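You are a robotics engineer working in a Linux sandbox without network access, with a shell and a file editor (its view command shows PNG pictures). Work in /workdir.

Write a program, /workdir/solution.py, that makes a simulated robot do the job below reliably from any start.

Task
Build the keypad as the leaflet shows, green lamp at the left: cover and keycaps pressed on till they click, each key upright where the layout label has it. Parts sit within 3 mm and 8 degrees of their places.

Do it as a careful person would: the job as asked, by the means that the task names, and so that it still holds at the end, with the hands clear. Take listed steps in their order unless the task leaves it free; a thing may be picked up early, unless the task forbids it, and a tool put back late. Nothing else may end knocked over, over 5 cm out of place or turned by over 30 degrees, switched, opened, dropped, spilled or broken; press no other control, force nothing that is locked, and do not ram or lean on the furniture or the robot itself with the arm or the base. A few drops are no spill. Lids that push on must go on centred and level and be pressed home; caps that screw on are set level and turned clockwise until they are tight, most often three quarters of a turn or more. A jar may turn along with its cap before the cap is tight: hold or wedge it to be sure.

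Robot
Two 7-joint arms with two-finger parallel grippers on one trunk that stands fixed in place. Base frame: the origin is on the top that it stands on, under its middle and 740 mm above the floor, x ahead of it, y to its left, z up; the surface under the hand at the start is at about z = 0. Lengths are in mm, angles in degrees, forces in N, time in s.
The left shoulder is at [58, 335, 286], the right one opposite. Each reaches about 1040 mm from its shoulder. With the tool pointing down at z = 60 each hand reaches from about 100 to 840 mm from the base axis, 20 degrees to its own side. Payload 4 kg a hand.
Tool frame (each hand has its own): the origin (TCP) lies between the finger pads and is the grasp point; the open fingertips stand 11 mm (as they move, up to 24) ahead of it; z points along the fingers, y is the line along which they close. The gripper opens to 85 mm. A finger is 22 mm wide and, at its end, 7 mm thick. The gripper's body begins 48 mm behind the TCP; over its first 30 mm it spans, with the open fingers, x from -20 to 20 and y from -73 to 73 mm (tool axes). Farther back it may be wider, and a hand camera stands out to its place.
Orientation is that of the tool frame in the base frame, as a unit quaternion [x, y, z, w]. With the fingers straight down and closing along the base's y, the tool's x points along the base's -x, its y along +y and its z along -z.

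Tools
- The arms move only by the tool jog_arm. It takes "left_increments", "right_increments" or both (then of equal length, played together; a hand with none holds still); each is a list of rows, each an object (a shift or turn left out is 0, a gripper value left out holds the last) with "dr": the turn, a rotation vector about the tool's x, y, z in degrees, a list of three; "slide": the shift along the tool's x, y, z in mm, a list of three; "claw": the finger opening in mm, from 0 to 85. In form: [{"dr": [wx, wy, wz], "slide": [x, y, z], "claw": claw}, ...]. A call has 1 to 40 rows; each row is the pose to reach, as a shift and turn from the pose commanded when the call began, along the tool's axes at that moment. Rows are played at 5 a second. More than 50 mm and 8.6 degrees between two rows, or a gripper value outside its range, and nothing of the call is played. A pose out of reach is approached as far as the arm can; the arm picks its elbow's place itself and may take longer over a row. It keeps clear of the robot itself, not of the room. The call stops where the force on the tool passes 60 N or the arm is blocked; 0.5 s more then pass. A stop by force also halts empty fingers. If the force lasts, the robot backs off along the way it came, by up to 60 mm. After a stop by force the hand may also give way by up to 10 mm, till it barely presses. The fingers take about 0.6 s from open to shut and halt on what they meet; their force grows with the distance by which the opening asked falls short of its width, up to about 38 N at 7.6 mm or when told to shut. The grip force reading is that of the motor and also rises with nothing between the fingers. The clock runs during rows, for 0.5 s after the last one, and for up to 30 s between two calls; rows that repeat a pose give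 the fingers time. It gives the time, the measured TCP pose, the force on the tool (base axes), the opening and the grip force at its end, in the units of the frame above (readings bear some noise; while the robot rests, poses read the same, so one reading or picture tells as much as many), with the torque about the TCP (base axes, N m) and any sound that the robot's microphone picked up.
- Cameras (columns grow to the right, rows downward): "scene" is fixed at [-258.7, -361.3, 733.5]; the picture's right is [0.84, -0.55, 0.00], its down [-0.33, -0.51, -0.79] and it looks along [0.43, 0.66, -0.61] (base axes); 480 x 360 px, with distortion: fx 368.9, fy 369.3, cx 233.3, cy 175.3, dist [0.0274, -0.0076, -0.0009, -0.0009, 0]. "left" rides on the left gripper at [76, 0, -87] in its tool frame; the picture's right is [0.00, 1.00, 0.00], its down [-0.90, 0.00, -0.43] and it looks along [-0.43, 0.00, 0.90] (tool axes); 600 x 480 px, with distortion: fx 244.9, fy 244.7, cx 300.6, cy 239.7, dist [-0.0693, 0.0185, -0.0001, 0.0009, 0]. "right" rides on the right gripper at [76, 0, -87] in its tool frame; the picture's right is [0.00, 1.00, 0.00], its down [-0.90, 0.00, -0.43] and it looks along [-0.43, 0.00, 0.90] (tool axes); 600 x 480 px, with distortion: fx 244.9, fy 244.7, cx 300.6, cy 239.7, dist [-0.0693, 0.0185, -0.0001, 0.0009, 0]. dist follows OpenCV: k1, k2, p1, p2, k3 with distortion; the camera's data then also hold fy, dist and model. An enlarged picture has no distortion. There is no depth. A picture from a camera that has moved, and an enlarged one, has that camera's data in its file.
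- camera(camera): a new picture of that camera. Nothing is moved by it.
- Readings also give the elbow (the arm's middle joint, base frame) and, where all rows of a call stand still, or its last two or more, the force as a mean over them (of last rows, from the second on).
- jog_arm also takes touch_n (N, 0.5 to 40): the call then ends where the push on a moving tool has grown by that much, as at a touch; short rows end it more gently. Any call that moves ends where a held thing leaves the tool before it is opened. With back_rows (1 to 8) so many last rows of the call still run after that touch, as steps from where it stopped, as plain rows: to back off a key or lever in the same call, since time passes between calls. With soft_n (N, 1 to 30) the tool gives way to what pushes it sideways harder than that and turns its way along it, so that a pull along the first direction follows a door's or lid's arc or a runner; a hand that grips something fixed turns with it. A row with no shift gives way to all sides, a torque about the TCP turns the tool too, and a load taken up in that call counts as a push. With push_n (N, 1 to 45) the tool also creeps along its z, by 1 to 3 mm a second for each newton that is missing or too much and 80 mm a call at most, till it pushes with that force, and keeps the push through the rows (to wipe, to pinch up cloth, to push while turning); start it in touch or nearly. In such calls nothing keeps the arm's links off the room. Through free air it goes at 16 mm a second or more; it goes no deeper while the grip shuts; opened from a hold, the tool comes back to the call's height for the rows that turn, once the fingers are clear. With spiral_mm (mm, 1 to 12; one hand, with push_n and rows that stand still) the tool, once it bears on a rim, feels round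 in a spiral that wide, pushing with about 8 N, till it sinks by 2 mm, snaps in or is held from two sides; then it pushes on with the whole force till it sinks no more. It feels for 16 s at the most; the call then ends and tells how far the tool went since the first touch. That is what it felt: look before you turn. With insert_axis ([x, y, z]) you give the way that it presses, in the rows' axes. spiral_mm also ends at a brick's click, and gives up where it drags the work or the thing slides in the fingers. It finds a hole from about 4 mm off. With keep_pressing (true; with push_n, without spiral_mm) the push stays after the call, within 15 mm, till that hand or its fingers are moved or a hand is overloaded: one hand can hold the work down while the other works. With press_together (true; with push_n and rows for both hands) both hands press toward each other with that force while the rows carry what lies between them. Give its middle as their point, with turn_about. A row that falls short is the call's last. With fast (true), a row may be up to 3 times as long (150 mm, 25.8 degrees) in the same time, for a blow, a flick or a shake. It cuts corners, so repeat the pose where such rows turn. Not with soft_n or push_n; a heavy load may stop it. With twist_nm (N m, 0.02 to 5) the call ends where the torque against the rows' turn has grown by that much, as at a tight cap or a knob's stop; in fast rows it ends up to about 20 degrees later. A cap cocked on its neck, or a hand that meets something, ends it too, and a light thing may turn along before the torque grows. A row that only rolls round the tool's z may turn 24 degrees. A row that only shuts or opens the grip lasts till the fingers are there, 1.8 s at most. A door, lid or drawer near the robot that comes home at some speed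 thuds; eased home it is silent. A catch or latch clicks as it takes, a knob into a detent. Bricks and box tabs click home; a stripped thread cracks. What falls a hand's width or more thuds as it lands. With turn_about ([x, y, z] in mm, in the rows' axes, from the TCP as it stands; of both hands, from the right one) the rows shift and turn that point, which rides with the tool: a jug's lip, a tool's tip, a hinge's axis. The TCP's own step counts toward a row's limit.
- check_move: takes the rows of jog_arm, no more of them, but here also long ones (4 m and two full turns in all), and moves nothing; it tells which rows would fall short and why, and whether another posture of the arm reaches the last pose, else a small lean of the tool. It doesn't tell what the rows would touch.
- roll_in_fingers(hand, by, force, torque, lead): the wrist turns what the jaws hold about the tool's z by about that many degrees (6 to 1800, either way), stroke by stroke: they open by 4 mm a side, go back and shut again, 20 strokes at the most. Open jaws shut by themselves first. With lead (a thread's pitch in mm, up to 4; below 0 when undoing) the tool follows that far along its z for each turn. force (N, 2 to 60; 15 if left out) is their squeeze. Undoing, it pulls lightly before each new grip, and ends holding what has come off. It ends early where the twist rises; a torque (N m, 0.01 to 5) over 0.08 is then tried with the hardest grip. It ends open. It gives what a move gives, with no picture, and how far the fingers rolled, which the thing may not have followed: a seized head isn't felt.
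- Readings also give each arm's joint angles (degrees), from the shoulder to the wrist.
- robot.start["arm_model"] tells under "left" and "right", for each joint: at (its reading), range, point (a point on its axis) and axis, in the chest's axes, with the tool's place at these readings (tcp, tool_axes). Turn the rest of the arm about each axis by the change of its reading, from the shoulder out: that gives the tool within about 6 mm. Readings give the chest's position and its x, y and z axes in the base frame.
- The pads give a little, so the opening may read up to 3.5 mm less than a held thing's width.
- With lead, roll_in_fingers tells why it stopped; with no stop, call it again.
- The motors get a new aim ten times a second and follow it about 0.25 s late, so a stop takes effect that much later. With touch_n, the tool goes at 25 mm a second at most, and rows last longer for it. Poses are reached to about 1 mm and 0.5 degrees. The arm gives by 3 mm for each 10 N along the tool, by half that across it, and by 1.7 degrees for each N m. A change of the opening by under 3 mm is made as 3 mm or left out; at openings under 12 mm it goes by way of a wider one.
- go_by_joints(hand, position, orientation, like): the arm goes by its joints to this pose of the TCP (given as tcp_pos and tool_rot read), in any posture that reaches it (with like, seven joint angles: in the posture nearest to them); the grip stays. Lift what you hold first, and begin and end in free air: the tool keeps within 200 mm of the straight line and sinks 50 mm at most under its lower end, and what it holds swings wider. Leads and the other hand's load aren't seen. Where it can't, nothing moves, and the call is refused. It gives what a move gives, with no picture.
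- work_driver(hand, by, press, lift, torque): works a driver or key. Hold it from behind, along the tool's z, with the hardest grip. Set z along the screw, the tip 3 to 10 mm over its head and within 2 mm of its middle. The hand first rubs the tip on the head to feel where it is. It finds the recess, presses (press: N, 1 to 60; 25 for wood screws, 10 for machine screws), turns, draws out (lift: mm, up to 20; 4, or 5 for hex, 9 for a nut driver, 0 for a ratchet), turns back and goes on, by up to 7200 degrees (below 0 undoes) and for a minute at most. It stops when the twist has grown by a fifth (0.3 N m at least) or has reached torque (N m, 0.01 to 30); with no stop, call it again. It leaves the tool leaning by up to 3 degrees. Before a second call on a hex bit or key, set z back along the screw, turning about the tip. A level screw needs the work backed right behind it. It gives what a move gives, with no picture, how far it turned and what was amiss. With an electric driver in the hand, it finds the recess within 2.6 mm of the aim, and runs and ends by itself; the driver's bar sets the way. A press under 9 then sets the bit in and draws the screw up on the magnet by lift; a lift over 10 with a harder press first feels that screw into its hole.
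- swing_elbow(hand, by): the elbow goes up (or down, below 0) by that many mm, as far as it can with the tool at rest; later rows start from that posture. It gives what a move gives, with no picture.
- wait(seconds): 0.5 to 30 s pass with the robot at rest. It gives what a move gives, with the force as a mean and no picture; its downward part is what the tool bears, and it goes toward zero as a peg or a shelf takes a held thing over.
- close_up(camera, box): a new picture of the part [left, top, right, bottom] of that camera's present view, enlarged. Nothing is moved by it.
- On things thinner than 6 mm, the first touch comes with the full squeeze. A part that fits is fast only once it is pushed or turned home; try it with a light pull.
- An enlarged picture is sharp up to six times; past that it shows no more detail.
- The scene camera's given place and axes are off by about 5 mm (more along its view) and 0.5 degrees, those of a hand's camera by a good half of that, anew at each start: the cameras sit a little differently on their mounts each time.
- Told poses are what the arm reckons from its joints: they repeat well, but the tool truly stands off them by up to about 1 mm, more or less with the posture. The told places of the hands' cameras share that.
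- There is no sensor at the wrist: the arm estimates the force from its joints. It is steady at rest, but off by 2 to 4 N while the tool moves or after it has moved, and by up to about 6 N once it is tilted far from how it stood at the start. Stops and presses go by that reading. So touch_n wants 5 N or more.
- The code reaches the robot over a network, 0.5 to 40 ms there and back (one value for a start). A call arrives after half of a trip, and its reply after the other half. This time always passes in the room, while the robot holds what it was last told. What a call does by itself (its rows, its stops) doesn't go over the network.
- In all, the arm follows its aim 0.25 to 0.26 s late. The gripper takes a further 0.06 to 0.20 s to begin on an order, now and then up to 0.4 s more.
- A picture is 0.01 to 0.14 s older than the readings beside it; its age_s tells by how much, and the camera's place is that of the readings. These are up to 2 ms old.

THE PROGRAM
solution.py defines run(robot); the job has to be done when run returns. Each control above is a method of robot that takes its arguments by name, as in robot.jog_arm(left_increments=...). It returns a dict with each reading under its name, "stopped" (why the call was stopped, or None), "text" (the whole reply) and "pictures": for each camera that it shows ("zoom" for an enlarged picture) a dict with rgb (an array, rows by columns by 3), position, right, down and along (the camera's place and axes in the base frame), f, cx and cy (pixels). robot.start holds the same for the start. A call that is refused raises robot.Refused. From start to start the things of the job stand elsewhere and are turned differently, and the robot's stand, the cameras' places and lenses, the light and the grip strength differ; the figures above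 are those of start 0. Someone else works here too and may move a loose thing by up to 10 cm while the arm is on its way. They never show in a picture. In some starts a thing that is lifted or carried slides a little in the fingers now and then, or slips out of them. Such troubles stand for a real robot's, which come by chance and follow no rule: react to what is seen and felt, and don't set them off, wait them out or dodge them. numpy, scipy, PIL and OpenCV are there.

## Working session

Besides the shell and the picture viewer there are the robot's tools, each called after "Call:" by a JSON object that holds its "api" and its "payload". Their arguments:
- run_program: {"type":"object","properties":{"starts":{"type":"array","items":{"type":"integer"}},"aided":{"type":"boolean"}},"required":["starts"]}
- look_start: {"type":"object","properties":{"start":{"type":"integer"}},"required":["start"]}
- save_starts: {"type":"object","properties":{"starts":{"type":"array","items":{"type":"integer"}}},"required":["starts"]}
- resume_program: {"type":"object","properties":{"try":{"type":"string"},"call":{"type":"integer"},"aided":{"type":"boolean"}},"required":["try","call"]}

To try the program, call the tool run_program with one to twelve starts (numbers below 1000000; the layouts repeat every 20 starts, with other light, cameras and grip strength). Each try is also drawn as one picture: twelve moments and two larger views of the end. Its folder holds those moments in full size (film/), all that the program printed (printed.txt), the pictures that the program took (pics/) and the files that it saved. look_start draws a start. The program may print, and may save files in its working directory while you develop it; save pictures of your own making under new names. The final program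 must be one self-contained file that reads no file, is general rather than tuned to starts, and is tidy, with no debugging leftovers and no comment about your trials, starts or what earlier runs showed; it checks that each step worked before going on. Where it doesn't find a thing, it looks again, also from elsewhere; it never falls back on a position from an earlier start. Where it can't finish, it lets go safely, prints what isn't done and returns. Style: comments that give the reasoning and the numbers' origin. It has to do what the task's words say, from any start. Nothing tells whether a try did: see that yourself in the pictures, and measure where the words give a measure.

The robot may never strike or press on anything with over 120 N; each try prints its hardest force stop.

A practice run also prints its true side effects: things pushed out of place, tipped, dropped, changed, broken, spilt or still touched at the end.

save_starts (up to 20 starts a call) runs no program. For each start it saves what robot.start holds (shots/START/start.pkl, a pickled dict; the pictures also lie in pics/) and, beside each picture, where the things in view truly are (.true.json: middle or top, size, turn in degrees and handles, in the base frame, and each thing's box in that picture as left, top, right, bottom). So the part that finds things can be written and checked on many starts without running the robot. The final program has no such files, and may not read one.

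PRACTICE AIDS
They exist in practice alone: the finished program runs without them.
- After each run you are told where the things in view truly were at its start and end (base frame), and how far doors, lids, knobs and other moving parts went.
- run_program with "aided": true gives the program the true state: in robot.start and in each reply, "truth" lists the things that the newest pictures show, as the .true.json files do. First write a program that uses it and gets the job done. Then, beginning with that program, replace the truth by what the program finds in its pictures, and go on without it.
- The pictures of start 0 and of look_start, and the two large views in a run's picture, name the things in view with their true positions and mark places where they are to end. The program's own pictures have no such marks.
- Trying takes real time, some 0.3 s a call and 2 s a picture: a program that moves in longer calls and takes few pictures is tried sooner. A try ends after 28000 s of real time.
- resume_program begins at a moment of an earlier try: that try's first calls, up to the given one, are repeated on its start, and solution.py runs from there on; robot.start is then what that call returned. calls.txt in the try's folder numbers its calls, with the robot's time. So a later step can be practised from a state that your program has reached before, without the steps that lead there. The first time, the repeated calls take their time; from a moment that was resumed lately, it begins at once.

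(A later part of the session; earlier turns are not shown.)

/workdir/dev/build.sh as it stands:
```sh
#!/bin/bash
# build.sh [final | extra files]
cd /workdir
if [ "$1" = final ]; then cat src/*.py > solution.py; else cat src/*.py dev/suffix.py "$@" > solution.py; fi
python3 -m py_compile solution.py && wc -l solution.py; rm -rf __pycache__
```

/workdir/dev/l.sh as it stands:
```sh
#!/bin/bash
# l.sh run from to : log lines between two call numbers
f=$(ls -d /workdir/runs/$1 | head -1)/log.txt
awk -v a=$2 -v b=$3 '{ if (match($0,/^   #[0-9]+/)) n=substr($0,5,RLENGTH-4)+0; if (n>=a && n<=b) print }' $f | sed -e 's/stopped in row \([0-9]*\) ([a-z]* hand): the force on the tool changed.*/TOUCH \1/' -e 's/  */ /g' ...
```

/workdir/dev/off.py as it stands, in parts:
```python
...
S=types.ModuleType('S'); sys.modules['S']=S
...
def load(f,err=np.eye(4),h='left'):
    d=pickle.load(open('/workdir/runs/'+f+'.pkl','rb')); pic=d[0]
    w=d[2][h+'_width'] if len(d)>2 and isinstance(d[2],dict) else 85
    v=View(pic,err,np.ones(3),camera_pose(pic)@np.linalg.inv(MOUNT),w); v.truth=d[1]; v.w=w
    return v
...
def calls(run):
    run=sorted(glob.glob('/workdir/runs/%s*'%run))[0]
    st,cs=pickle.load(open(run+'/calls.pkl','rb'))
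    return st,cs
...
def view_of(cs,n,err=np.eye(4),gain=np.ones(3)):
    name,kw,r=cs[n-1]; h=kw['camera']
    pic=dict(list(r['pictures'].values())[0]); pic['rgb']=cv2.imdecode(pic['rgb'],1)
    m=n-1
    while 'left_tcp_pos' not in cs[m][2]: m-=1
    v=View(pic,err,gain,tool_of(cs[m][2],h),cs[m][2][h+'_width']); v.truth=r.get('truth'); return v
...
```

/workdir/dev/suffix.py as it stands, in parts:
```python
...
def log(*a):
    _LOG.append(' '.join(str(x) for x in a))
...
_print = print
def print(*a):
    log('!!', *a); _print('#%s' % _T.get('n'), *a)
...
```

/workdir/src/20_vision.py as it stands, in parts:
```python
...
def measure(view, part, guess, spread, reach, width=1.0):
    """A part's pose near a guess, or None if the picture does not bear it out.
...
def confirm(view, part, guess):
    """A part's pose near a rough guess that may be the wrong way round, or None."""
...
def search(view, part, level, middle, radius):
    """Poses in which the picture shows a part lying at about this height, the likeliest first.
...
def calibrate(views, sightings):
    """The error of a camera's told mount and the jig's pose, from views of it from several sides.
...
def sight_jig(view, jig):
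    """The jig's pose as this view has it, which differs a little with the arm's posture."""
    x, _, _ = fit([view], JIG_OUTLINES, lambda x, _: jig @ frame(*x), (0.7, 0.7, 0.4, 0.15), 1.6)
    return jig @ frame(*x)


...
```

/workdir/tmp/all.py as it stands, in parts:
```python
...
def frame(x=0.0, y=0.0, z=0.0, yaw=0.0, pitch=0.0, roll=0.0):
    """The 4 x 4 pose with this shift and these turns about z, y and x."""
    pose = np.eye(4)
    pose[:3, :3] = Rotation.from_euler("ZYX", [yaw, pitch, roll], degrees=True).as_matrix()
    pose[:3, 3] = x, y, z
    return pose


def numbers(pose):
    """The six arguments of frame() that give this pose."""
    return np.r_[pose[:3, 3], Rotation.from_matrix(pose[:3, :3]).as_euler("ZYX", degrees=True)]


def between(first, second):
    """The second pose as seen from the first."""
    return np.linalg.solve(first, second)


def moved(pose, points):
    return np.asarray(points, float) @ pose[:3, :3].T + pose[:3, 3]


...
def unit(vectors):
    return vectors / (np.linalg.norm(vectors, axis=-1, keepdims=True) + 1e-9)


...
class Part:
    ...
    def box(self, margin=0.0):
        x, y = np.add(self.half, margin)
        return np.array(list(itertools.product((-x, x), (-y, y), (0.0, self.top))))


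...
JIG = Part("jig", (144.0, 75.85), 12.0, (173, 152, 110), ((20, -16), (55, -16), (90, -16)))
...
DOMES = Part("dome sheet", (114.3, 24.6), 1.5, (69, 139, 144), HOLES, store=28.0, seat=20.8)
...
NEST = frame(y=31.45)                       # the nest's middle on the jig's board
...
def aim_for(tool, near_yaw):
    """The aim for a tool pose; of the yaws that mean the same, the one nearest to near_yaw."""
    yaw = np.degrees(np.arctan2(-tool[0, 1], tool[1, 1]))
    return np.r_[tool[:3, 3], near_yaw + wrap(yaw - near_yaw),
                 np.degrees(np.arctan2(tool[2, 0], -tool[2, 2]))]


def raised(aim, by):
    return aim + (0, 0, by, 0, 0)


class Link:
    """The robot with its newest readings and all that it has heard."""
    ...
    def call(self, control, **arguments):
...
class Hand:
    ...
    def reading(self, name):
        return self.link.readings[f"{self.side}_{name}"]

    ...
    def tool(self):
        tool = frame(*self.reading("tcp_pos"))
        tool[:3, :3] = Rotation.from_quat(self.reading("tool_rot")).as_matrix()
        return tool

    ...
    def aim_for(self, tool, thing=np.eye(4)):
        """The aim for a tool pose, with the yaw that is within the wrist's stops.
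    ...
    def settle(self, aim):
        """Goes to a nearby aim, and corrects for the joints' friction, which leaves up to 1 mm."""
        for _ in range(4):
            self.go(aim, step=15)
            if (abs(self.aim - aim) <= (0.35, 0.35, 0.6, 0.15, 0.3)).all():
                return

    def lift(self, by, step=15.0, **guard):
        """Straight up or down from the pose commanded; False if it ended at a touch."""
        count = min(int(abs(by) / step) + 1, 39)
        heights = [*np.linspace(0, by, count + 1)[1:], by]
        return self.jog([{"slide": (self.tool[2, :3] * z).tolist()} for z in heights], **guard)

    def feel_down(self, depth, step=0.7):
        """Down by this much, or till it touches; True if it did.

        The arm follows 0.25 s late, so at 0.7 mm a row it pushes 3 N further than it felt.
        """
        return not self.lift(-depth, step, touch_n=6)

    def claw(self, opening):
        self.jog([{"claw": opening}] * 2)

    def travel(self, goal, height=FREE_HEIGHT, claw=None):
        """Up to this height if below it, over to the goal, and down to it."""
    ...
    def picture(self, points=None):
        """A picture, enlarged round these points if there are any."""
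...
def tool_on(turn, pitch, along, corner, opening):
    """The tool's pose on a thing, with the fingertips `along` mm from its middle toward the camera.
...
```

```bash
cd /workdir && for s in 3 7 2 8; do dev/l.sh 028_start$s 5 16 170 | grep -v 'close_up\|camera'; echo; done
```

```text
 #5 t=7.7 r 26 [ 179.8 -660.5 330.1 -179.89 -0.34] F [-0.5, 1.2, -0.8] w 85.3 0.1 j [-15, 9, 65, 97, -8, 79, 81] 
 #6 t=9.8 l 8 [258.9 342.1 384.8 -29.91 -2.94] F [1.2, 0.0, -1.0] w 85.3 0.1 j [12, -19, 12, 107, 2, 89, -152] 
 measure jig 8 [289.92 287.23 1.53 89.92 0.17 0.02] ('vs guess', array([ 0.23, 1.08, 1.53, -0.08, 0.17, 0.02])) 
== calibrating on the jig
 #8 t=15.1 l 22 [ 259.7 286.3 149.5 -180.22 -2.98] F [2.0, 1.0, 0.6] w 85.3 0.1 j [41, 3, 32, 139, -3, 41, -6] 
 measure jig 8 [294.19 285.67 -0.71 90.03 0.03 0.14] ('vs guess', array([ 1.44, -1.27, -0.71, 0.03, 0.03, 0.14])) 
 #10 t=20.5 l 24 [ 310.1 292.4 194. -344.83 -3. ] F [0.6, 0.0, -1.0] w 85.3 0.1 j [34, -1, 24, 131, 2, 47, 154] 
 measure jig 8 [290.3 288.02 -0.44 90.02 0.28 0.1 ] ('vs guess', array([ 0.78, -0.38, -0.44, 0.02, 0.28, 0.1 ])) 
 #12 t=23.8 l 13 [ 289.5 293.1 262. -269.92 -3.32] F [-0.4, 1.1, -0.6] w 85.3 0.2 j [30, -7, 15, 122, 6, 66, 72] 
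 measure jig 8 [290.6 284.52 0.14 89.98 0.32 0.14] ('vs guess', array([ 0.28, -0.68, 0.14, -0.02, 0.32, 0.14])) 
 calibrate [ 0.04 0.67 0.14 0.41 -0.43 -0.22] [324.06 286.52 -0.03 -90.55 0. 0. ]
 #14 t=27.1 l 13 [ 232.3 292.2 111.3 -195.28 -16.09] F [0.5, 1.8, -1.3] w 85.3 0.1 j [27, 17, 17, 137, -5, 43, 10] 
== laying the back plate
 measure back plate 8 [173.62 588.91 2.08 115.25 -0.05 -0.3 ] ('vs guess', array([-0.42, 1.27, 2.08, 1.25, -0.05, -0.3 ])) [([173.0, 596.0, 7.0], -65.0, 0, [0.0, 15.0])]
 measure back plate 8 [444.27 589.3 -0.17 86.64 -2.2 3.93] ('vs guess', array([-0.55, 0.28, -0.17, 2.64, -2.2 , 3.93])) [([173.0, 596.0, 7.0], -65.0, 0, [0.0, 15.0])]
 #16 t=29.7 l 8 [ 297.6 284.9 307.6 -194.95 -2.82] F [0.3, -0.1, -0.5] w 85.3 0.1 j [29, -7, 16, 113, 2, 77, 1] 

 #5 t=8.2 r 26 [ 180.2 -660. 330.3 -179.66 0.11] F [0.7, 1.0, 0.7] w 85.1 0.0 j [-69, 6, 1, 96, 0, 78, 71] 
 #6 t=13.6 l 24 [ 285.9 328.1 307.4 -194.94 -2.86] F [-0.4, 0.4, -0.1] w 85.1 0.0 j [10, -9, 8, 114, 2, 77, 12] 
 measure jig 8 [240.29 -57.34 -3.76 89.55 -0.13 -0.6 ] ('vs guess', array([-8.34, 2.71, -3.76, -0.45, -0.13, -0.6 ])) 
== calibrating on the jig
 #8 t=17.0 l 13 [ 208.6 -56.9 142.3 -180.01 -3.09] F [-0.1, 1.3, 0.1] w 85.1 0.0 j [54, 28, -18, 105, 7, 50, -75] 
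 measure jig 8 [241.46 -58.89 -2.77 89.55 -0.13 -0.14] ('vs guess', array([ 1.45, -1.17, -2.77, -0.45, -0.13, -0.14])) 
 #10 t=22.8 l 26 [302.1 -57. 133. -0.12 9.98] F [-0.5, 0.8, 0.1] w 85.1 0.0 j [18, 53, -65, 92, 40, 69, 90] 
 measure jig 8 [245.25 -66.93 -3.54 89.61 0.41 0.27] ('vs guess', array([ 2.41, -1.96, -3.54, -0.39, 0.41, 0.27])) 
 #12 t=26.4 l 15 [ 240.1 -52. 256.9 -269.84 -2.67] F [-0.4, 0.8, -1.2] w 85.1 0.0 j [35, 26, -46, 91, 20, 74, 6] 
 measure jig 8 [248.28 -62.04 -2.67 89.58 0.27 -0.18] ('vs guess', array([ 1.3 , 1.01, -2.67, -0.42, 0.27, -0.18])) 
 calibrate [ 3.06 -2.43 -4.01 -0.12 0.3 -0.42] [275.18 -63.19 -0.04 -90.21 0. 0. ]
 #14 t=29.6 l 13 [ 261.5 -46.7 92.3 -344.78 10.05] F [1.1, 0.3, 0.6] w 85.1 0.0 j [19, 51, -60, 103, 41, 55, 70] 
== laying the back plate
 measure back plate 8 [ 57.45 172.08 -8.06 15.44 0.44 0.72] ('vs guess', array([-8.45, 0.8 , -8.06, -2.56, 0.44, 0.72])) [([56.0, 166.0, 7.0], -164.0, 0, [0.0, 15.0])]
 measure back plate 8 [382.92 231.06 -23.43 88.56 -0.05 1.54] ('vs guess', array([ 0.13, 0.81, -23.43, -1.44, -0.05, 1.54])) [([56.0, 166.0, 7.0], -164.0, 0, [0.0, 15.0])
 #16 t=32.9 l 11 [ 419.6 240.5 97. -345.52 -3.01] F [-0.1, 0.6, -1.0] w 85.1 0.1 j [-26, 42, -62, 119, 54, 50, 98] 

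 #5 t=7.6 r 26 [ 179.3 -660.3 330.1 -180.23 -0.11] F [0.7, -0.3, -2.4] w 85.2 0.1 j [-59, 6, 13, 96, -1, 78, 72] 
 #6 t=12.9 l 24 [ 286.3 331.8 307.2 -164.94 -3.14] F [1.2, 1.5, 0.9] w 85.2 0.0 j [36, -11, 32, 115, 4, 77, -22] 
 measure jig 8 [297.65 186.56 1.2 90.01 0.36 -0.08] ('vs guess', array([ 1.56, -0.65, 1.2 , 0.01, 0.36, -0.08])) 
== calibrating on the jig
 #8 t=15.4 l 8 [ 266.8 187.2 149. -180.12 -2.98] F [0.5, 0.8, 1.1] w 85.2 0.0 j [47, 9, 17, 132, -6, 42, -26] 
 measure jig 8 [296.57 185.03 1.3 89.98 -0. 0.01] ('vs guess', array([ 1.47, -1.92, 1.3 , -0.02, -0. , 0.01])) 
 #10 t=21.2 l 26 [328.6 186.4 148.7 -0. -3.09] F [-0.6, 0.0, 0.0] w 85.2 0.1 j [18, 12, -13, 128, 7, 38, 144] 
 measure jig 8 [289.67 190.56 1.29 90. -0.23 0.04] ('vs guess', array([ 1. , -1.02, 1.29, -0. , -0.23, 0.04])) 
 #12 t=24.8 l 15 [ 297. 192.2 261.4 -269.92 -3.16] F [1.0, 0.8, 0.2] w 85.2 0.0 j [25, 0, -8, 116, 3, 66, 56] 
 measure jig 8 [290.32 184.41 2.19 90.01 -0.01 0.17] ('vs guess', array([ 0.85, -1.67, 2.19, 0.01, -0.01, 0.17])) 
 calibrate [-2.48 2.32 2.84 -0.16 -0.02 0.03] [324.71 188.02 -0.02 -89.88 0. 0. ]
 #14 t=28.0 l 13 [ 311. 202.8 92.9 -345. 10.07] F [0.9, 0.1, 0.5] w 85.2 0.2 j [12, 24, -10, 127, -3, 38, 146] 
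== laying the back plate
 measure back plate 8 [223.54 561.04 1.98 57.97 -0.06 -0.1 ] ('vs guess', array([-1.46, -1.28, 1.98, 0.97, -0.06, -0.1 ])) [([223.0, 568.0, 7.0], 58.0, 0, [0.0, 15.0])]
 #16 t=32.9 l 19 [ 180.2 605.1 110.9 -224.96 9.86] F [1.0, 1.2, -1.5] w 85.2 0.0 j [-53, 22, 29, 126, -28, 43, 147] 

 #5 t=7.8 r 26 [ 180.6 -660.3 330.8 -180. 0.11] F [-0.3, -1.0, 0.7] w 85.2 0.1 j [-7, 12, 77, 97, -12, 80, 86] 
 #6 t=9.9 l 8 [259.1 341.8 386.1 -29.8 -3.12] F [1.5, 0.2, -0.2] w 85.2 0.1 j [22, -20, 17, 107, 4, 89, -156] 
 measure jig 8 [245.32 536.33 -0.3 89.96 0.13 0.24] ('vs guess', array([ 0.33, 0.68, -0.3 , -0.04, 0.13, 0.24])) 
== calibrating on the jig
 #8 t=13.0 l 11 [307.5 536.8 136.2 -0.11 10.1 ] F [1.5, -1.6, -0.2] w 85.2 0.1 j [-4, 25, 41, 118, -12, 51, -128] 
 measure jig 8 [245.79 539.5 -2.81 90. 0.03 0.08] ('vs guess', array([-2.83, -0.46, -2.81, -0. , 0.03, 0.08])) 
 #10 t=19.1 l 26 [ 184.3 536.2 137.8 -180.09 10.21] F [1.6, -0.5, 0.5] w 85.2 0.1 j [-88, 7, -18, 140, -15, 31, 83] 
 measure jig 8 [241.27 536.62 -2.89 89.98 -0.34 -0.04] ('vs guess', array([-2.71, -1.94, -2.89, -0.02, -0.34, -0.04])) 
 #12 t=22.8 l 15 [ 246.2 542.3 259.2 -270.08 -2.92] F [1.4, -1.0, 1.1] w 85.2 0.0 j [-75, -1, -28, 117, 2, 62, 137] 
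 measure jig 8 [242.29 540.24 -1.48 90. -0.11 -0.24] ('vs guess', array([ 0.91, 0.04, -1.48, 0. , -0.11, -0.24])) 
 calibrate [-1.87 -1.83 -3.03 -0.05 0.13 -0.08] [275.04 538.25 -0.32 -89.91 0. 0. ]
 #14 t=26.1 l 13 [ 141.5 553.8 92.8 -194.78 9.98] F [1.6, -0.4, -0.6] w 85.2 0.1 j [-96, 18, -16, 141, -13, 24, 107] 
== laying the back plate
 #16 t=28.8 l 8 [ 181. 537.3 301. -180.33 10.1 ] F [0.9, -1.6, -0.3] w 85.2 0.0 j [-95, -12, -17, 118, -14, 71, 82] 
```

```bash
cd /workdir && cat > tmp/e1.py <<'EOF'
import sys,re; sys.path.insert(0,'/workdir/dev')
from off import *
import S
def nums(s): return np.array([float(x) for x in s.split()])
_ls=S.least_squares
def ls(f,x0,**k):
    r=_ls(f,x0,**k); print('   rough',r.x,'cost %.1f'%r.cost,r.nfev,r.status); return r
S.least_squares=ls
_fit=S.fit
def ft(views,*a):
    r=_fit(views,*a)
    if len(views)>1: print('   fine ',r[0],'on edge %.2f'%r[2].mean())
    return r
S.fit=ft
for d in sorted(glob.glob('/workdir/runs/%s*'%sys.argv[1])):
    L=open(d+'/log.txt').read().split('\n'); cs=pickle.load(open(d+'/calls.pkl','rb'))[1]
    for i,l in enumerate(L):
        if l.startswith('  calibrate'):
            ns=[int(x.split()[0][1:]) for x in L[:i] if 'close_up' in x][-3:]
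            j=frame(*nums(re.findall(r'\[([^\]]*)\]',l)[1]))@np.linalg.inv(NEST)
            views=[view_of(cs,n) for n in ns]
            sg=[next(search(v,JIG,0,j[:3,3],30)) for v in views]
            print(d[-11:],cs[ns[0]-1][1]['camera'],ns)
            e,j=S.calibrate(views,sg); print('   ->   ',numbers(e),numbers(j@NEST)[:4])
            for v in views:
                v.pose=v.told@e; print('         view',numbers(between(j,confirm(v,JIG,j))),numbers(between(j,sight_jig(v,j)))[:4])
EOF
python3 tmp/e1.py 028_start[237]
```

```text
/028_start2 left [9, 11, 13]
   rough [-2.22  2.22  2.86 -0.09 -0.09 -0.03 -2.9  -3.42 -0.01  0.06] cost 1.2 8 2
   fine  [-0.3   0.12 -0.02 -0.07  0.08  0.07 -0.03  0.11 -0.    0.09] on edge 0.95
   ->    [-2.52  2.33  2.84 -0.17 -0.01  0.03] [324.71 188.03  -0.02 -89.87]
         view [ 0.16  0.06 -0.09 -0.02  0.09  0.02] [ 0.04 -0.01 -0.05 -0.  ]
         view [ 0.17 -0.33 -0.1   0.01  0.14 -0.07] [-0.   -0.07 -0.1  -0.  ]
         view [ 0.35 -0.07  0.79  0.02 -0.03 -0.09] [-0.    0.02  0.19  0.01]
/028_start3 left [9, 11, 13]
   rough [-0.87  0.89  0.13  0.16 -0.16 -0.22 -1.15 -1.82 -0.02 -0.23] cost 2.7 5 2
   fine  [ 0.86 -0.18 -0.01  0.26 -0.26  0.01 -0.02  0.24 -0.01 -0.34] on edge 0.93
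   ->    [-0.01  0.71  0.12  0.42 -0.42 -0.21] [324.05 286.54  -0.03 -90.54]
         view [-0.03  0.05 -0.28  0.    0.14 -0.34] [-0.18  0.01 -0.08  0.01]
         view [-0.23 -0.28  0.06 -0.01 -0.39  0.15] [ 0.09  0.16 -0.08 -0.01]
         view [ 0.37 -0.25  0.69 -0.05 -0.11  0.01] [ 0.09 -0.09  0.11 -0.03]
/028_start7 left [9, 11, 13]
   rough [ 2.98 -2.07 -3.96  0.11  0.24 -0.38  4.32  2.31 -0.11  0.02] cost 2.3 7 2
   fine  [ 0.1  -0.37 -0.04 -0.21  0.06 -0.04 -0.16 -0.01  0.07  0.2 ] on edge 0.93
   ->    [ 3.08 -2.45 -4.   -0.1   0.29 -0.42] [275.18 -63.2   -0.04 -90.23]
         view [-0.07  0.13 -0.03  0.02 -0.08 -0.27] [ 0.    0.01  0.15 -0.01]
         view [-0.28 -0.13 -0.31  0.02 -0.16  0.14] [-0.1  -0.04 -0.2  -0.01]
         view [ 0.47 -0.06  0.24  0.04  0.14 -0.  ] [0.06 0.03 0.05 0.02]
/028_start7 right [28, 30, 32]
   rough [ 1.76 -2.   -2.36  0.    0.   -0.12  1.99  2.2  -0.28  0.01] cost 3.0 6 2
   fine  [ 0.73  0.43  0.29 -0.01 -0.15  0.14 -0.01  0.01 -0.09 -0.07] on edge 0.90
   ->    [ 2.49 -1.56 -2.07 -0.01 -0.15  0.02] [274.19 -63.16  -0.37 -89.95]
         view [-0.08 -0.06  0.01  0.02 -0.06  0.05] [-0.04 -0.02  0.02  0.02]
         view [-0.21 -0.15 -0.36  0.07 -0.36  0.02] [ 0.15 -0.06 -0.17 -0.01]
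         view [-0.8  -0.03  0.42 -0.01 -0.35 -0.06] [-0.28  0.07  0.19 -0.02]
```

```bash
cd /workdir && cat > dev/p1.py <<'EOF'

DX, DZ = -0.9, 0.0
def probe(robot):
    link = Link(robot); hand = Hand(link, 'left')
    hand.mount_error = frame(-0.99, 0.93, 1.24, 0.07, 0.15, 0.05); hand.gain = np.array([.92, .91, .91])
    jig = frame(325.89, 337.24, 0, -90.05) @ np.linalg.inv(NEST)
    aim = np.array([325.5 + DX, 290.8, 50.9 + DZ, -270.15, -20.05])
    hand.settle(aim); _print('at', hand.aim - aim)
    hand.claw(62); hand.lift(15, step=5)
    hand.travel(np.array([282.3, 338.2, 104.3, -179.89, -2.86]), claw=85)
    v = hand.picture(moved(jig @ NEST @ frame(z=20), DOMES.box(22)))
    j = sight_jig(v, jig)
    _print(numbers(between(j @ NEST, confirm(v, DOMES, j @ NEST @ frame(z=20.8)))))
EOF
dev/build.sh dev/p1.py
```

```text
1411 solution.py
```

Call:
{"api": "resume_program", "payload": {"try": "028_start11", "call": 70}}

```text
start 11: the program ran to its end; ended at 125 s after 9 calls; force stops 0; side effects: none; picture: runs/032_start11/film.png
truly, at the start (base frame, mm): keypad circuit sheet middle [432.0, 630.0, 28.0], turned -91.0 degrees; rubber dome sheet middle [350.0, 634.0, 31.0], turned -89.0 degrees; keypad cover middle [442.0, 340.0, 8.0], turned -96.0 degrees; keycap middle [303.0, -54.0, 12.0], turned -71.0 degrees; keycap middle [259.0, -71.0, 12.0], turned -66.0 degrees; keycap middle [351.0, -36.0, 12.0], turned -68.0 degrees; keycap middle [223.0, 26.0, 12.0], turned -74.0 degrees; keycap middle [397.0, -21.0, 12.0], turned -68.0 degrees; keycap middle [317.0, 56.0, 12.0], turned -65.0 degrees; keycap middle [333.0, 9.0, 12.0], turned -67.0 degrees; keycap middle [239.0, -21.0, 12.0], turned -71.0 degrees; keycap middle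 [252.0, 89.0, 12.0], turned -66.0 degrees; keycap middle [346.0, 122.0, 12.0], turned -68.0 degrees; keycap middle [288.0, -5.0, 12.0], turned -74.0 degrees; keycap middle [207.0, 73.0, 12.0], turned -70.0 degrees; keycap middle [364.0, 74.0, 12.0], turned -77.0 degrees
truly, at the end (base frame, mm): keypad back plate middle [326.0, 332.0, 19.0], turned -90.0 degrees; keypad circuit sheet middle [326.0, 338.0, 20.0], turned -90.0 degrees; rubber dome sheet middle [326.0, 338.0, 24.0], turned -90.0 degrees; keypad cover middle [442.0, 340.0, 8.0], turned -96.0 degrees; keycap middle [303.0, -54.0, 12.0], turned -71.0 degrees; keycap middle [259.0, -71.0, 12.0], turned -66.0 degrees; keycap middle [351.0, -36.0, 12.0], turned -68.0 degrees; keycap middle [223.0, 26.0, 12.0], turned -74.0 degrees; keycap middle [397.0, -21.0, 12.0], turned -68.0 degrees; keycap middle [317.0, 56.0, 12.0], turned -65.0 degrees; keycap middle [333.0, 9.0, 12.0], turned -67.0 degrees; keycap middle [239.0, -21.0, 12.0], turned -71.0 degrees; keycap middle [252.0, 89.0, 12.0], turned -66.0 degrees; keycap middle [346.0, 122.0, 12.0], turned -68.0 degrees; keycap middle [288.0, -5.0, 12.0], turned -74.0 degrees; keycap middle [207.0, 73.0, 12.0], turned -70.0 degrees
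at [ 0.3 -0.4  0.5  0.4  0.1]
[-0.53  0.52 21.19 -0.19 -0.11  0.5 ]
calls 9 real s 14
```

```bash
cd /workdir && sed -i 's/^DX, DZ = .*/DX, DZ = -2.0, 0.0/' dev/p1.py && dev/build.sh dev/p1.py
```

```text
1411 solution.py
```

Call:
{"api": "resume_program", "payload": {"try": "028_start11", "call": 70}}

```text
start 11: the program ran to its end; ended at 125 s after 9 calls; force stops 0; side effects: none; picture: runs/033_start11/film.png
truly, at the start (base frame, mm): keypad circuit sheet middle [432.0, 630.0, 28.0], turned -91.0 degrees; rubber dome sheet middle [350.0, 634.0, 31.0], turned -89.0 degrees; keypad cover middle [442.0, 340.0, 8.0], turned -96.0 degrees; keycap middle [303.0, -54.0, 12.0], turned -71.0 degrees; keycap middle [259.0, -71.0, 12.0], turned -66.0 degrees; keycap middle [351.0, -36.0, 12.0], turned -68.0 degrees; keycap middle [223.0, 26.0, 12.0], turned -74.0 degrees; keycap middle [397.0, -21.0, 12.0], turned -68.0 degrees; keycap middle [317.0, 56.0, 12.0], turned -65.0 degrees; keycap middle [333.0, 9.0, 12.0], turned -67.0 degrees; keycap middle [239.0, -21.0, 12.0], turned -71.0 degrees; keycap middle [252.0, 89.0, 12.0], turned -66.0 degrees; keycap middle [346.0, 122.0, 12.0], turned -68.0 degrees; keycap middle [288.0, -5.0, 12.0], turned -74.0 degrees; keycap middle [207.0, 73.0, 12.0], turned -70.0 degrees; keycap middle [364.0, 74.0, 12.0], turned -77.0 degrees
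truly, at the end (base frame, mm): keypad back plate middle [326.0, 332.0, 19.0], turned -90.0 degrees; keypad circuit sheet middle [325.0, 338.0, 20.0], turned -90.0 degrees; rubber dome sheet middle [323.0, 339.0, 27.0], turned -90.0 degrees; keypad cover middle [442.0, 340.0, 8.0], turned -96.0 degrees; keycap middle [303.0, -54.0, 12.0], turned -71.0 degrees; keycap middle [259.0, -71.0, 12.0], turned -66.0 degrees; keycap middle [351.0, -36.0, 12.0], turned -68.0 degrees; keycap middle [223.0, 26.0, 12.0], turned -74.0 degrees; keycap middle [397.0, -21.0, 12.0], turned -68.0 degrees; keycap middle [317.0, 56.0, 12.0], turned -65.0 degrees; keycap middle [333.0, 9.0, 12.0], turned -67.0 degrees; keycap middle [239.0, -21.0, 12.0], turned -71.0 degrees; keycap middle [252.0, 89.0, 12.0], turned -66.0 degrees; keycap middle [346.0, 122.0, 12.0], turned -68.0 degrees; keycap middle [288.0, -5.0, 12.0], turned -74.0 degrees; keycap middle [207.0, 73.0, 12.0], turned -70.0 degrees
at [0.3 0.6 0.6 0.4 0.1]
[-2.12 -1.93 23.88  0.2  -0.09  5.52]
calls 9 real s 13
```

```bash
cd /workdir && sed -i 's/^DX, DZ = .*/DX, DZ = 1.3, 0.0/' dev/p1.py && dev/build.sh dev/p1.py
```

```text
1411 solution.py
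```

Call:
{"api": "resume_program", "payload": {"try": "028_start11", "call": 70}}

```text
start 11: the program ran to its end; ended at 122 s after 6 calls; force stops 0; side effects: none; picture: runs/034_start11/film.png
truly, at the start (base frame, mm): keypad circuit sheet middle [432.0, 630.0, 28.0], turned -91.0 degrees; rubber dome sheet middle [350.0, 634.0, 31.0], turned -89.0 degrees; keypad cover middle [442.0, 340.0, 8.0], turned -96.0 degrees; keycap middle [303.0, -54.0, 12.0], turned -71.0 degrees; keycap middle [259.0, -71.0, 12.0], turned -66.0 degrees; keycap middle [351.0, -36.0, 12.0], turned -68.0 degrees; keycap middle [223.0, 26.0, 12.0], turned -74.0 degrees; keycap middle [397.0, -21.0, 12.0], turned -68.0 degrees; keycap middle [317.0, 56.0, 12.0], turned -65.0 degrees; keycap middle [333.0, 9.0, 12.0], turned -67.0 degrees; keycap middle [239.0, -21.0, 12.0], turned -71.0 degrees; keycap middle [252.0, 89.0, 12.0], turned -66.0 degrees; keycap middle [346.0, 122.0, 12.0], turned -68.0 degrees; keycap middle [288.0, -5.0, 12.0], turned -74.0 degrees; keycap middle [207.0, 73.0, 12.0], turned -70.0 degrees; keycap middle [364.0, 74.0, 12.0], turned -77.0 degrees
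truly, at the end (base frame, mm): keypad back plate middle [326.0, 332.0, 19.0], turned -90.0 degrees; keypad circuit sheet middle [325.0, 338.0, 20.0], turned -90.0 degrees; rubber dome sheet middle [326.0, 338.0, 24.0], turned -90.0 degrees; keypad cover middle [442.0, 340.0, 8.0], turned -96.0 degrees; keycap middle [303.0, -54.0, 12.0], turned -71.0 degrees; keycap middle [259.0, -71.0, 12.0], turned -66.0 degrees; keycap middle [351.0, -36.0, 12.0], turned -68.0 degrees; keycap middle [223.0, 26.0, 12.0], turned -74.0 degrees; keycap middle [397.0, -21.0, 12.0], turned -68.0 degrees; keycap middle [317.0, 56.0, 12.0], turned -65.0 degrees; keycap middle [333.0, 9.0, 12.0], turned -67.0 degrees; keycap middle [239.0, -21.0, 12.0], turned -71.0 degrees; keycap middle [252.0, 89.0, 12.0], turned -66.0 degrees; keycap middle [346.0, 122.0, 12.0], turned -68.0 degrees; keycap middle [288.0, -5.0, 12.0], turned -74.0 degrees; keycap middle [207.0, 73.0, 12.0], turned -70.0 degrees
at [ 0.   -0.3  -0.2   0.07  0.02]
[-0.51  1.05 20.9  -0.03 -0.03  2.1 ]
calls 6 real s 10
```

```bash
cd /workdir && cat > dev/p1.py <<'EOF'

def probe(robot):
    link = Link(robot); hand = Hand(link, 'left')
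    def st(tag):
        _print(tag, hand.aim, hand.reading('force'), link.sounds); link.sounds.clear()
    hand.mount_error = frame(-0.99, 0.93, 1.24, 0.07, 0.15, 0.05); hand.gain = np.array([.92, .91, .91])
    jig = frame(325.89, 337.24, 0, -90.05) @ np.linalg.inv(NEST)
    look = np.array([282.3, 338.2, 104.3, -179.89, -2.86])
    def see():
        hand.travel(look, claw=85)
        v = hand.picture(moved(jig @ NEST @ frame(z=20), DOMES.box(22)))
        j = sight_jig(v, jig); p = confirm(v, DOMES, j @ NEST @ frame(z=20.8))
        _print(numbers(between(j @ NEST, p)))
        p = measure(v, DOMES, p, (2, 2, 3, 1, 2, 8), 4)
        _print(numbers(between(j @ NEST, p)))
        return j, p
    j, p = see()
    off = (j @ NEST)[:3, 3] - p[:3, 3]; off[2] = 0
    top = frame(*p[:3, 3], -90) @ frame(z=1.5)
    aim = hand.aim_for(top @ tool_on(270, 0, 0, 0, 0))
    hand.travel(raised(aim, 10), claw=0); st('hover')
    _print(hand.feel_down(14)); st('touch')
    rows = [{"slide": (hand.tool[:3, :3].T @ off * k).tolist()} for k in np.r_[0, 0, np.linspace(0, 1.6, 10)]]
    r = link.call('jog_arm', left_increments=rows, push_n=4); _print(r['stopped']); st('drag')
    hand.lift(20, step=5)
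    see()
EOF
dev/build.sh dev/p1.py
```

```text
1424 solution.py
```

Call:
{"api": "resume_program", "payload": {"try": "033_start11", "call": 78}}

```text
start 11: the program ran to its end; ended at 137 s after 9 calls; force stops 0; side effects: none; picture: runs/035_start11/film.png
truly, at the start (base frame, mm): keypad circuit sheet middle [432.0, 630.0, 28.0], turned -91.0 degrees; rubber dome sheet middle [350.0, 634.0, 31.0], turned -89.0 degrees; keypad cover middle [442.0, 340.0, 8.0], turned -96.0 degrees; keycap middle [303.0, -54.0, 12.0], turned -71.0 degrees; keycap middle [259.0, -71.0, 12.0], turned -66.0 degrees; keycap middle [351.0, -36.0, 12.0], turned -68.0 degrees; keycap middle [223.0, 26.0, 12.0], turned -74.0 degrees; keycap middle [397.0, -21.0, 12.0], turned -68.0 degrees; keycap middle [317.0, 56.0, 12.0], turned -65.0 degrees; keycap middle [333.0, 9.0, 12.0], turned -67.0 degrees; keycap middle [239.0, -21.0, 12.0], turned -71.0 degrees; keycap middle [252.0, 89.0, 12.0], turned -66.0 degrees; keycap middle [346.0, 122.0, 12.0], turned -68.0 degrees; keycap middle [288.0, -5.0, 12.0], turned -74.0 degrees; keycap middle [207.0, 73.0, 12.0], turned -70.0 degrees; keycap middle [364.0, 74.0, 12.0], turned -77.0 degrees
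truly, at the end (base frame, mm): keypad back plate middle [326.0, 331.0, 19.0], turned -90.0 degrees; keypad circuit sheet middle [326.0, 337.0, 20.0], turned -90.0 degrees; rubber dome sheet middle [324.0, 338.0, 27.0], turned -90.0 degrees; keypad cover middle [442.0, 340.0, 8.0], turned -96.0 degrees; keycap middle [303.0, -54.0, 12.0], turned -71.0 degrees; keycap middle [259.0, -71.0, 12.0], turned -66.0 degrees; keycap middle [351.0, -36.0, 12.0], turned -68.0 degrees; keycap middle [223.0, 26.0, 12.0], turned -74.0 degrees; keycap middle [397.0, -21.0, 12.0], turned -68.0 degrees; keycap middle [317.0, 56.0, 12.0], turned -65.0 degrees; keycap middle [333.0, 9.0, 12.0], turned -67.0 degrees; keycap middle [239.0, -21.0, 12.0], turned -71.0 degrees; keycap middle [252.0, 89.0, 12.0], turned -66.0 degrees; keycap middle [346.0, 122.0, 12.0], turned -68.0 degrees; keycap middle [288.0, -5.0, 12.0], turned -74.0 degrees; keycap middle [207.0, 73.0, 12.0], turned -70.0 degrees
[-1.84 -1.88 23.82  0.18  0.05  5.4 ]
[-2.12 -1.82 24.34  0.27 -0.15  8.01]
hover [ 323.1   339.1    58.9  -179.66    0.  ] [-0.7, -1.0, -1.8] []
True
touch [ 323.2   339.5    51.1  -179.54    0.  ] [-0.4, -1.2, -0.4] []
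None
drag [ 325.8   336.5    49.1  -179.66   -0.11] [-2.2, 1.7, 3.0] []
[-1.08 -0.98 23.9   0.54  0.81  0.11]
[-0.92 -0.98 23.9   0.53  0.93  0.19]
calls 9 real s 20
```

```bash
cd /workdir && python3 - <<'EOF'
s=open('dev/p1.py').read()
s=s.replace("off[2] = 0\n","off[2] = 0; off += 2.5 * unit(off)\n").replace("np.linspace(0, 1.6, 10)","np.linspace(0, 1, 10)")
open('dev/p1.py','w').write(s)
EOF
dev/build.sh dev/p1.py
```

```text
1424 solution.py
```

Call:
{"api": "resume_program", "payload": {"try": "035_start11", "call": 87}}

```text
start 11: the program ran to its end; ended at 150 s after 9 calls; force stops 0; side effects: none; picture: runs/036_start11/film.png
truly, at the start (base frame, mm): keypad circuit sheet middle [432.0, 630.0, 28.0], turned -91.0 degrees; rubber dome sheet middle [350.0, 634.0, 31.0], turned -89.0 degrees; keypad cover middle [442.0, 340.0, 8.0], turned -96.0 degrees; keycap middle [303.0, -54.0, 12.0], turned -71.0 degrees; keycap middle [259.0, -71.0, 12.0], turned -66.0 degrees; keycap middle [351.0, -36.0, 12.0], turned -68.0 degrees; keycap middle [223.0, 26.0, 12.0], turned -74.0 degrees; keycap middle [397.0, -21.0, 12.0], turned -68.0 degrees; keycap middle [317.0, 56.0, 12.0], turned -65.0 degrees; keycap middle [333.0, 9.0, 12.0], turned -67.0 degrees; keycap middle [239.0, -21.0, 12.0], turned -71.0 degrees; keycap middle [252.0, 89.0, 12.0], turned -66.0 degrees; keycap middle [346.0, 122.0, 12.0], turned -68.0 degrees; keycap middle [288.0, -5.0, 12.0], turned -74.0 degrees; keycap middle [207.0, 73.0, 12.0], turned -70.0 degrees; keycap middle [364.0, 74.0, 12.0], turned -77.0 degrees
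truly, at the end (base frame, mm): keypad back plate middle [326.0, 331.0, 19.0], turned -90.0 degrees; keypad circuit sheet middle [326.0, 336.0, 20.0], turned -90.0 degrees; rubber dome sheet middle [326.0, 337.0, 24.0], turned -90.0 degrees; keypad cover middle [442.0, 340.0, 8.0], turned -96.0 degrees; keycap middle [303.0, -54.0, 12.0], turned -71.0 degrees; keycap middle [259.0, -71.0, 12.0], turned -66.0 degrees; keycap middle [351.0, -36.0, 12.0], turned -68.0 degrees; keycap middle [223.0, 26.0, 12.0], turned -74.0 degrees; keycap middle [397.0, -21.0, 12.0], turned -68.0 degrees; keycap middle [317.0, 56.0, 12.0], turned -65.0 degrees; keycap middle [333.0, 9.0, 12.0], turned -67.0 degrees; keycap middle [239.0, -21.0, 12.0], turned -71.0 degrees; keycap middle [252.0, 89.0, 12.0], turned -66.0 degrees; keycap middle [346.0, 122.0, 12.0], turned -68.0 degrees; keycap middle [288.0, -5.0, 12.0], turned -74.0 degrees; keycap middle [207.0, 73.0, 12.0], turned -70.0 degrees
[-0.81 -0.97 23.87  0.53  1.03  0.15]
[-0.62 -0.97 23.87  0.51  1.18  0.23]
hover [ 325.5   338.1    59.2  -179.89   -0.23] [-0.8, 0.6, -1.1] []
True
touch [ 325.4   338.3    49.5  -179.89   -0.23] [-1.5, 0.0, 0.2] []
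None
drag [ 328.2   336.4    47.9  -179.89   -0.23] [-0.9, -0.1, -1.0] []
[ 0.84  0.49 21.14 -0.17  0.06  0.17]
[ 0.83  0.49 21.15 -0.16  0.05  0.19]
calls 9 real s 20
```

```bash
cd /workdir && grep -h -B1 'fell short' runs/028_start[89]/log.txt | grep '#' | sed 's/  */ /g' | cut -c1-420 | head -4; grep -h "robot's body\|would meet" runs/028*/log.txt | sed 's/  */ /g' | cut -c1-300 | sort | uniq | head; python3 - <<'EOF'
import pickle
d=pickle.load(open('/workdir/shots/0/start.pkl','rb'))
for j in d['arm_model']['left']['joints'] if 'joints' in d['arm_model']['left'] else d['arm_model']['left']: print(j)
EOF
```

```text
 #291 t=479.1 l 26 [ 15.4 462.4 205. -157.22 17.4 ] F [1.0, -0.4, 0.4] w 85.2 0.1 j [-77, -22, 48, 142, -1, 56, 100] left hand out of reach, approached as far as the arm can: row 22 (row 22: the arm would meet the robot's body; short by 9.0 mm and 7.0 degrees)
 #315 t=540.5 l 26 [192. 320.9 220. -98.23 9.69] F [1.9, -0.3, -0.1] w 85.2 0.0 j [-15, -21, -25, 138, 1, 61, -92] left hand out of reach, approached as far as the arm can: row 24 (row 24: the arm would meet the robot's body; short by 8.0 mm and 8.0 degrees)
 #339 t=601.3 l 27 [ 191.6 328.1 220.3 -105. 8.51] F [1.2, -0.2, -1.5] w 85.2 0.1 j [-18, -23, -23, 139, 0, 60, -78] left hand out of reach, approached as far as the arm can: row 24 (row 24: the arm would meet the robot's body; short by 6.0 mm and 7.0 degrees)
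 #363 t=663.1 l 27 [187.9 322.1 220.1 -96.6 9.75] F [1.2, -1.0, -0.6] w 85.2 0.0 j [1, -20, -16, 139, 5, 62, -102] left hand out of reach, approached as far as the arm can: row 25 (row 25: the arm would meet the robot's body; short by 6.0 mm and 7.0 degrees)
 #291 t=479.1 l 26 [ 15.4 462.4 205. -157.22 17.4 ] F [1.0, -0.4, 0.4] w 85.2 0.1 j [-77, -22, 48, 142, -1, 56, 100] left hand out of reach, approached as far as the arm can: row 22 (row 22: the arm would meet the robot's body; short by 9.0 mm and 7.0 degrees)
 #312 t=490.9 l 27 [ 4.4 456.9 204.3 -166.65 18.86] F [0.7, -1.1, 0.9] w 85.2 0.1 j [-74, -18, 57, 139, -2, 59, 116] left hand out of reach, approached as far as the arm can: row 24 (row 24: the arm would meet the robot's body; short by 8.0 mm and 6.0 degrees)
 #315 t=540.5 l 26 [192. 320.9 220. -98.23 9.69] F [1.9, -0.3, -0.1] w 85.2 0.0 j [-15, -21, -25, 138, 1, 61, -92] left hand out of reach, approached as far as the arm can: row 24 (row 24: the arm would meet the robot's body; short by 8.0 mm and 8.0 degrees)
 #339 t=601.3 l 27 [ 191.6 328.1 220.3 -105. 8.51] F [1.2, -0.2, -1.5] w 85.2 0.1 j [-18, -23, -23, 139, 0, 60, -78] left hand out of reach, approached as far as the arm can: row 24 (row 24: the arm would meet the robot's body; short by 6.0 mm and 7.0 degrees)
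 #363 t=663.1 l 27 [187.9 322.1 220.1 -96.6 9.75] F [1.2, -1.0, -0.6] w 85.2 0.0 j [1, -20, -16, 139, 5, 62, -102] left hand out of reach, approached as far as the arm can: row 25 (row 25: the arm would meet the robot's body; short by 6.0 mm and 7.0 degrees)
 #387 t=724.3 l 27 [188.5 323.3 220.4 -95.69 9.58] F [-0.3, -0.7, -0.5] w 85.2 0.0 j [-3, -20, -18, 139, 4, 62, -100] left hand out of reach, approached as far as the arm can: row 25 (row 25: the arm would meet the robot's body; short by 8.0 mm and 6.0 degrees)
at
range
point
axis
slides
tcp
tool_axes
```

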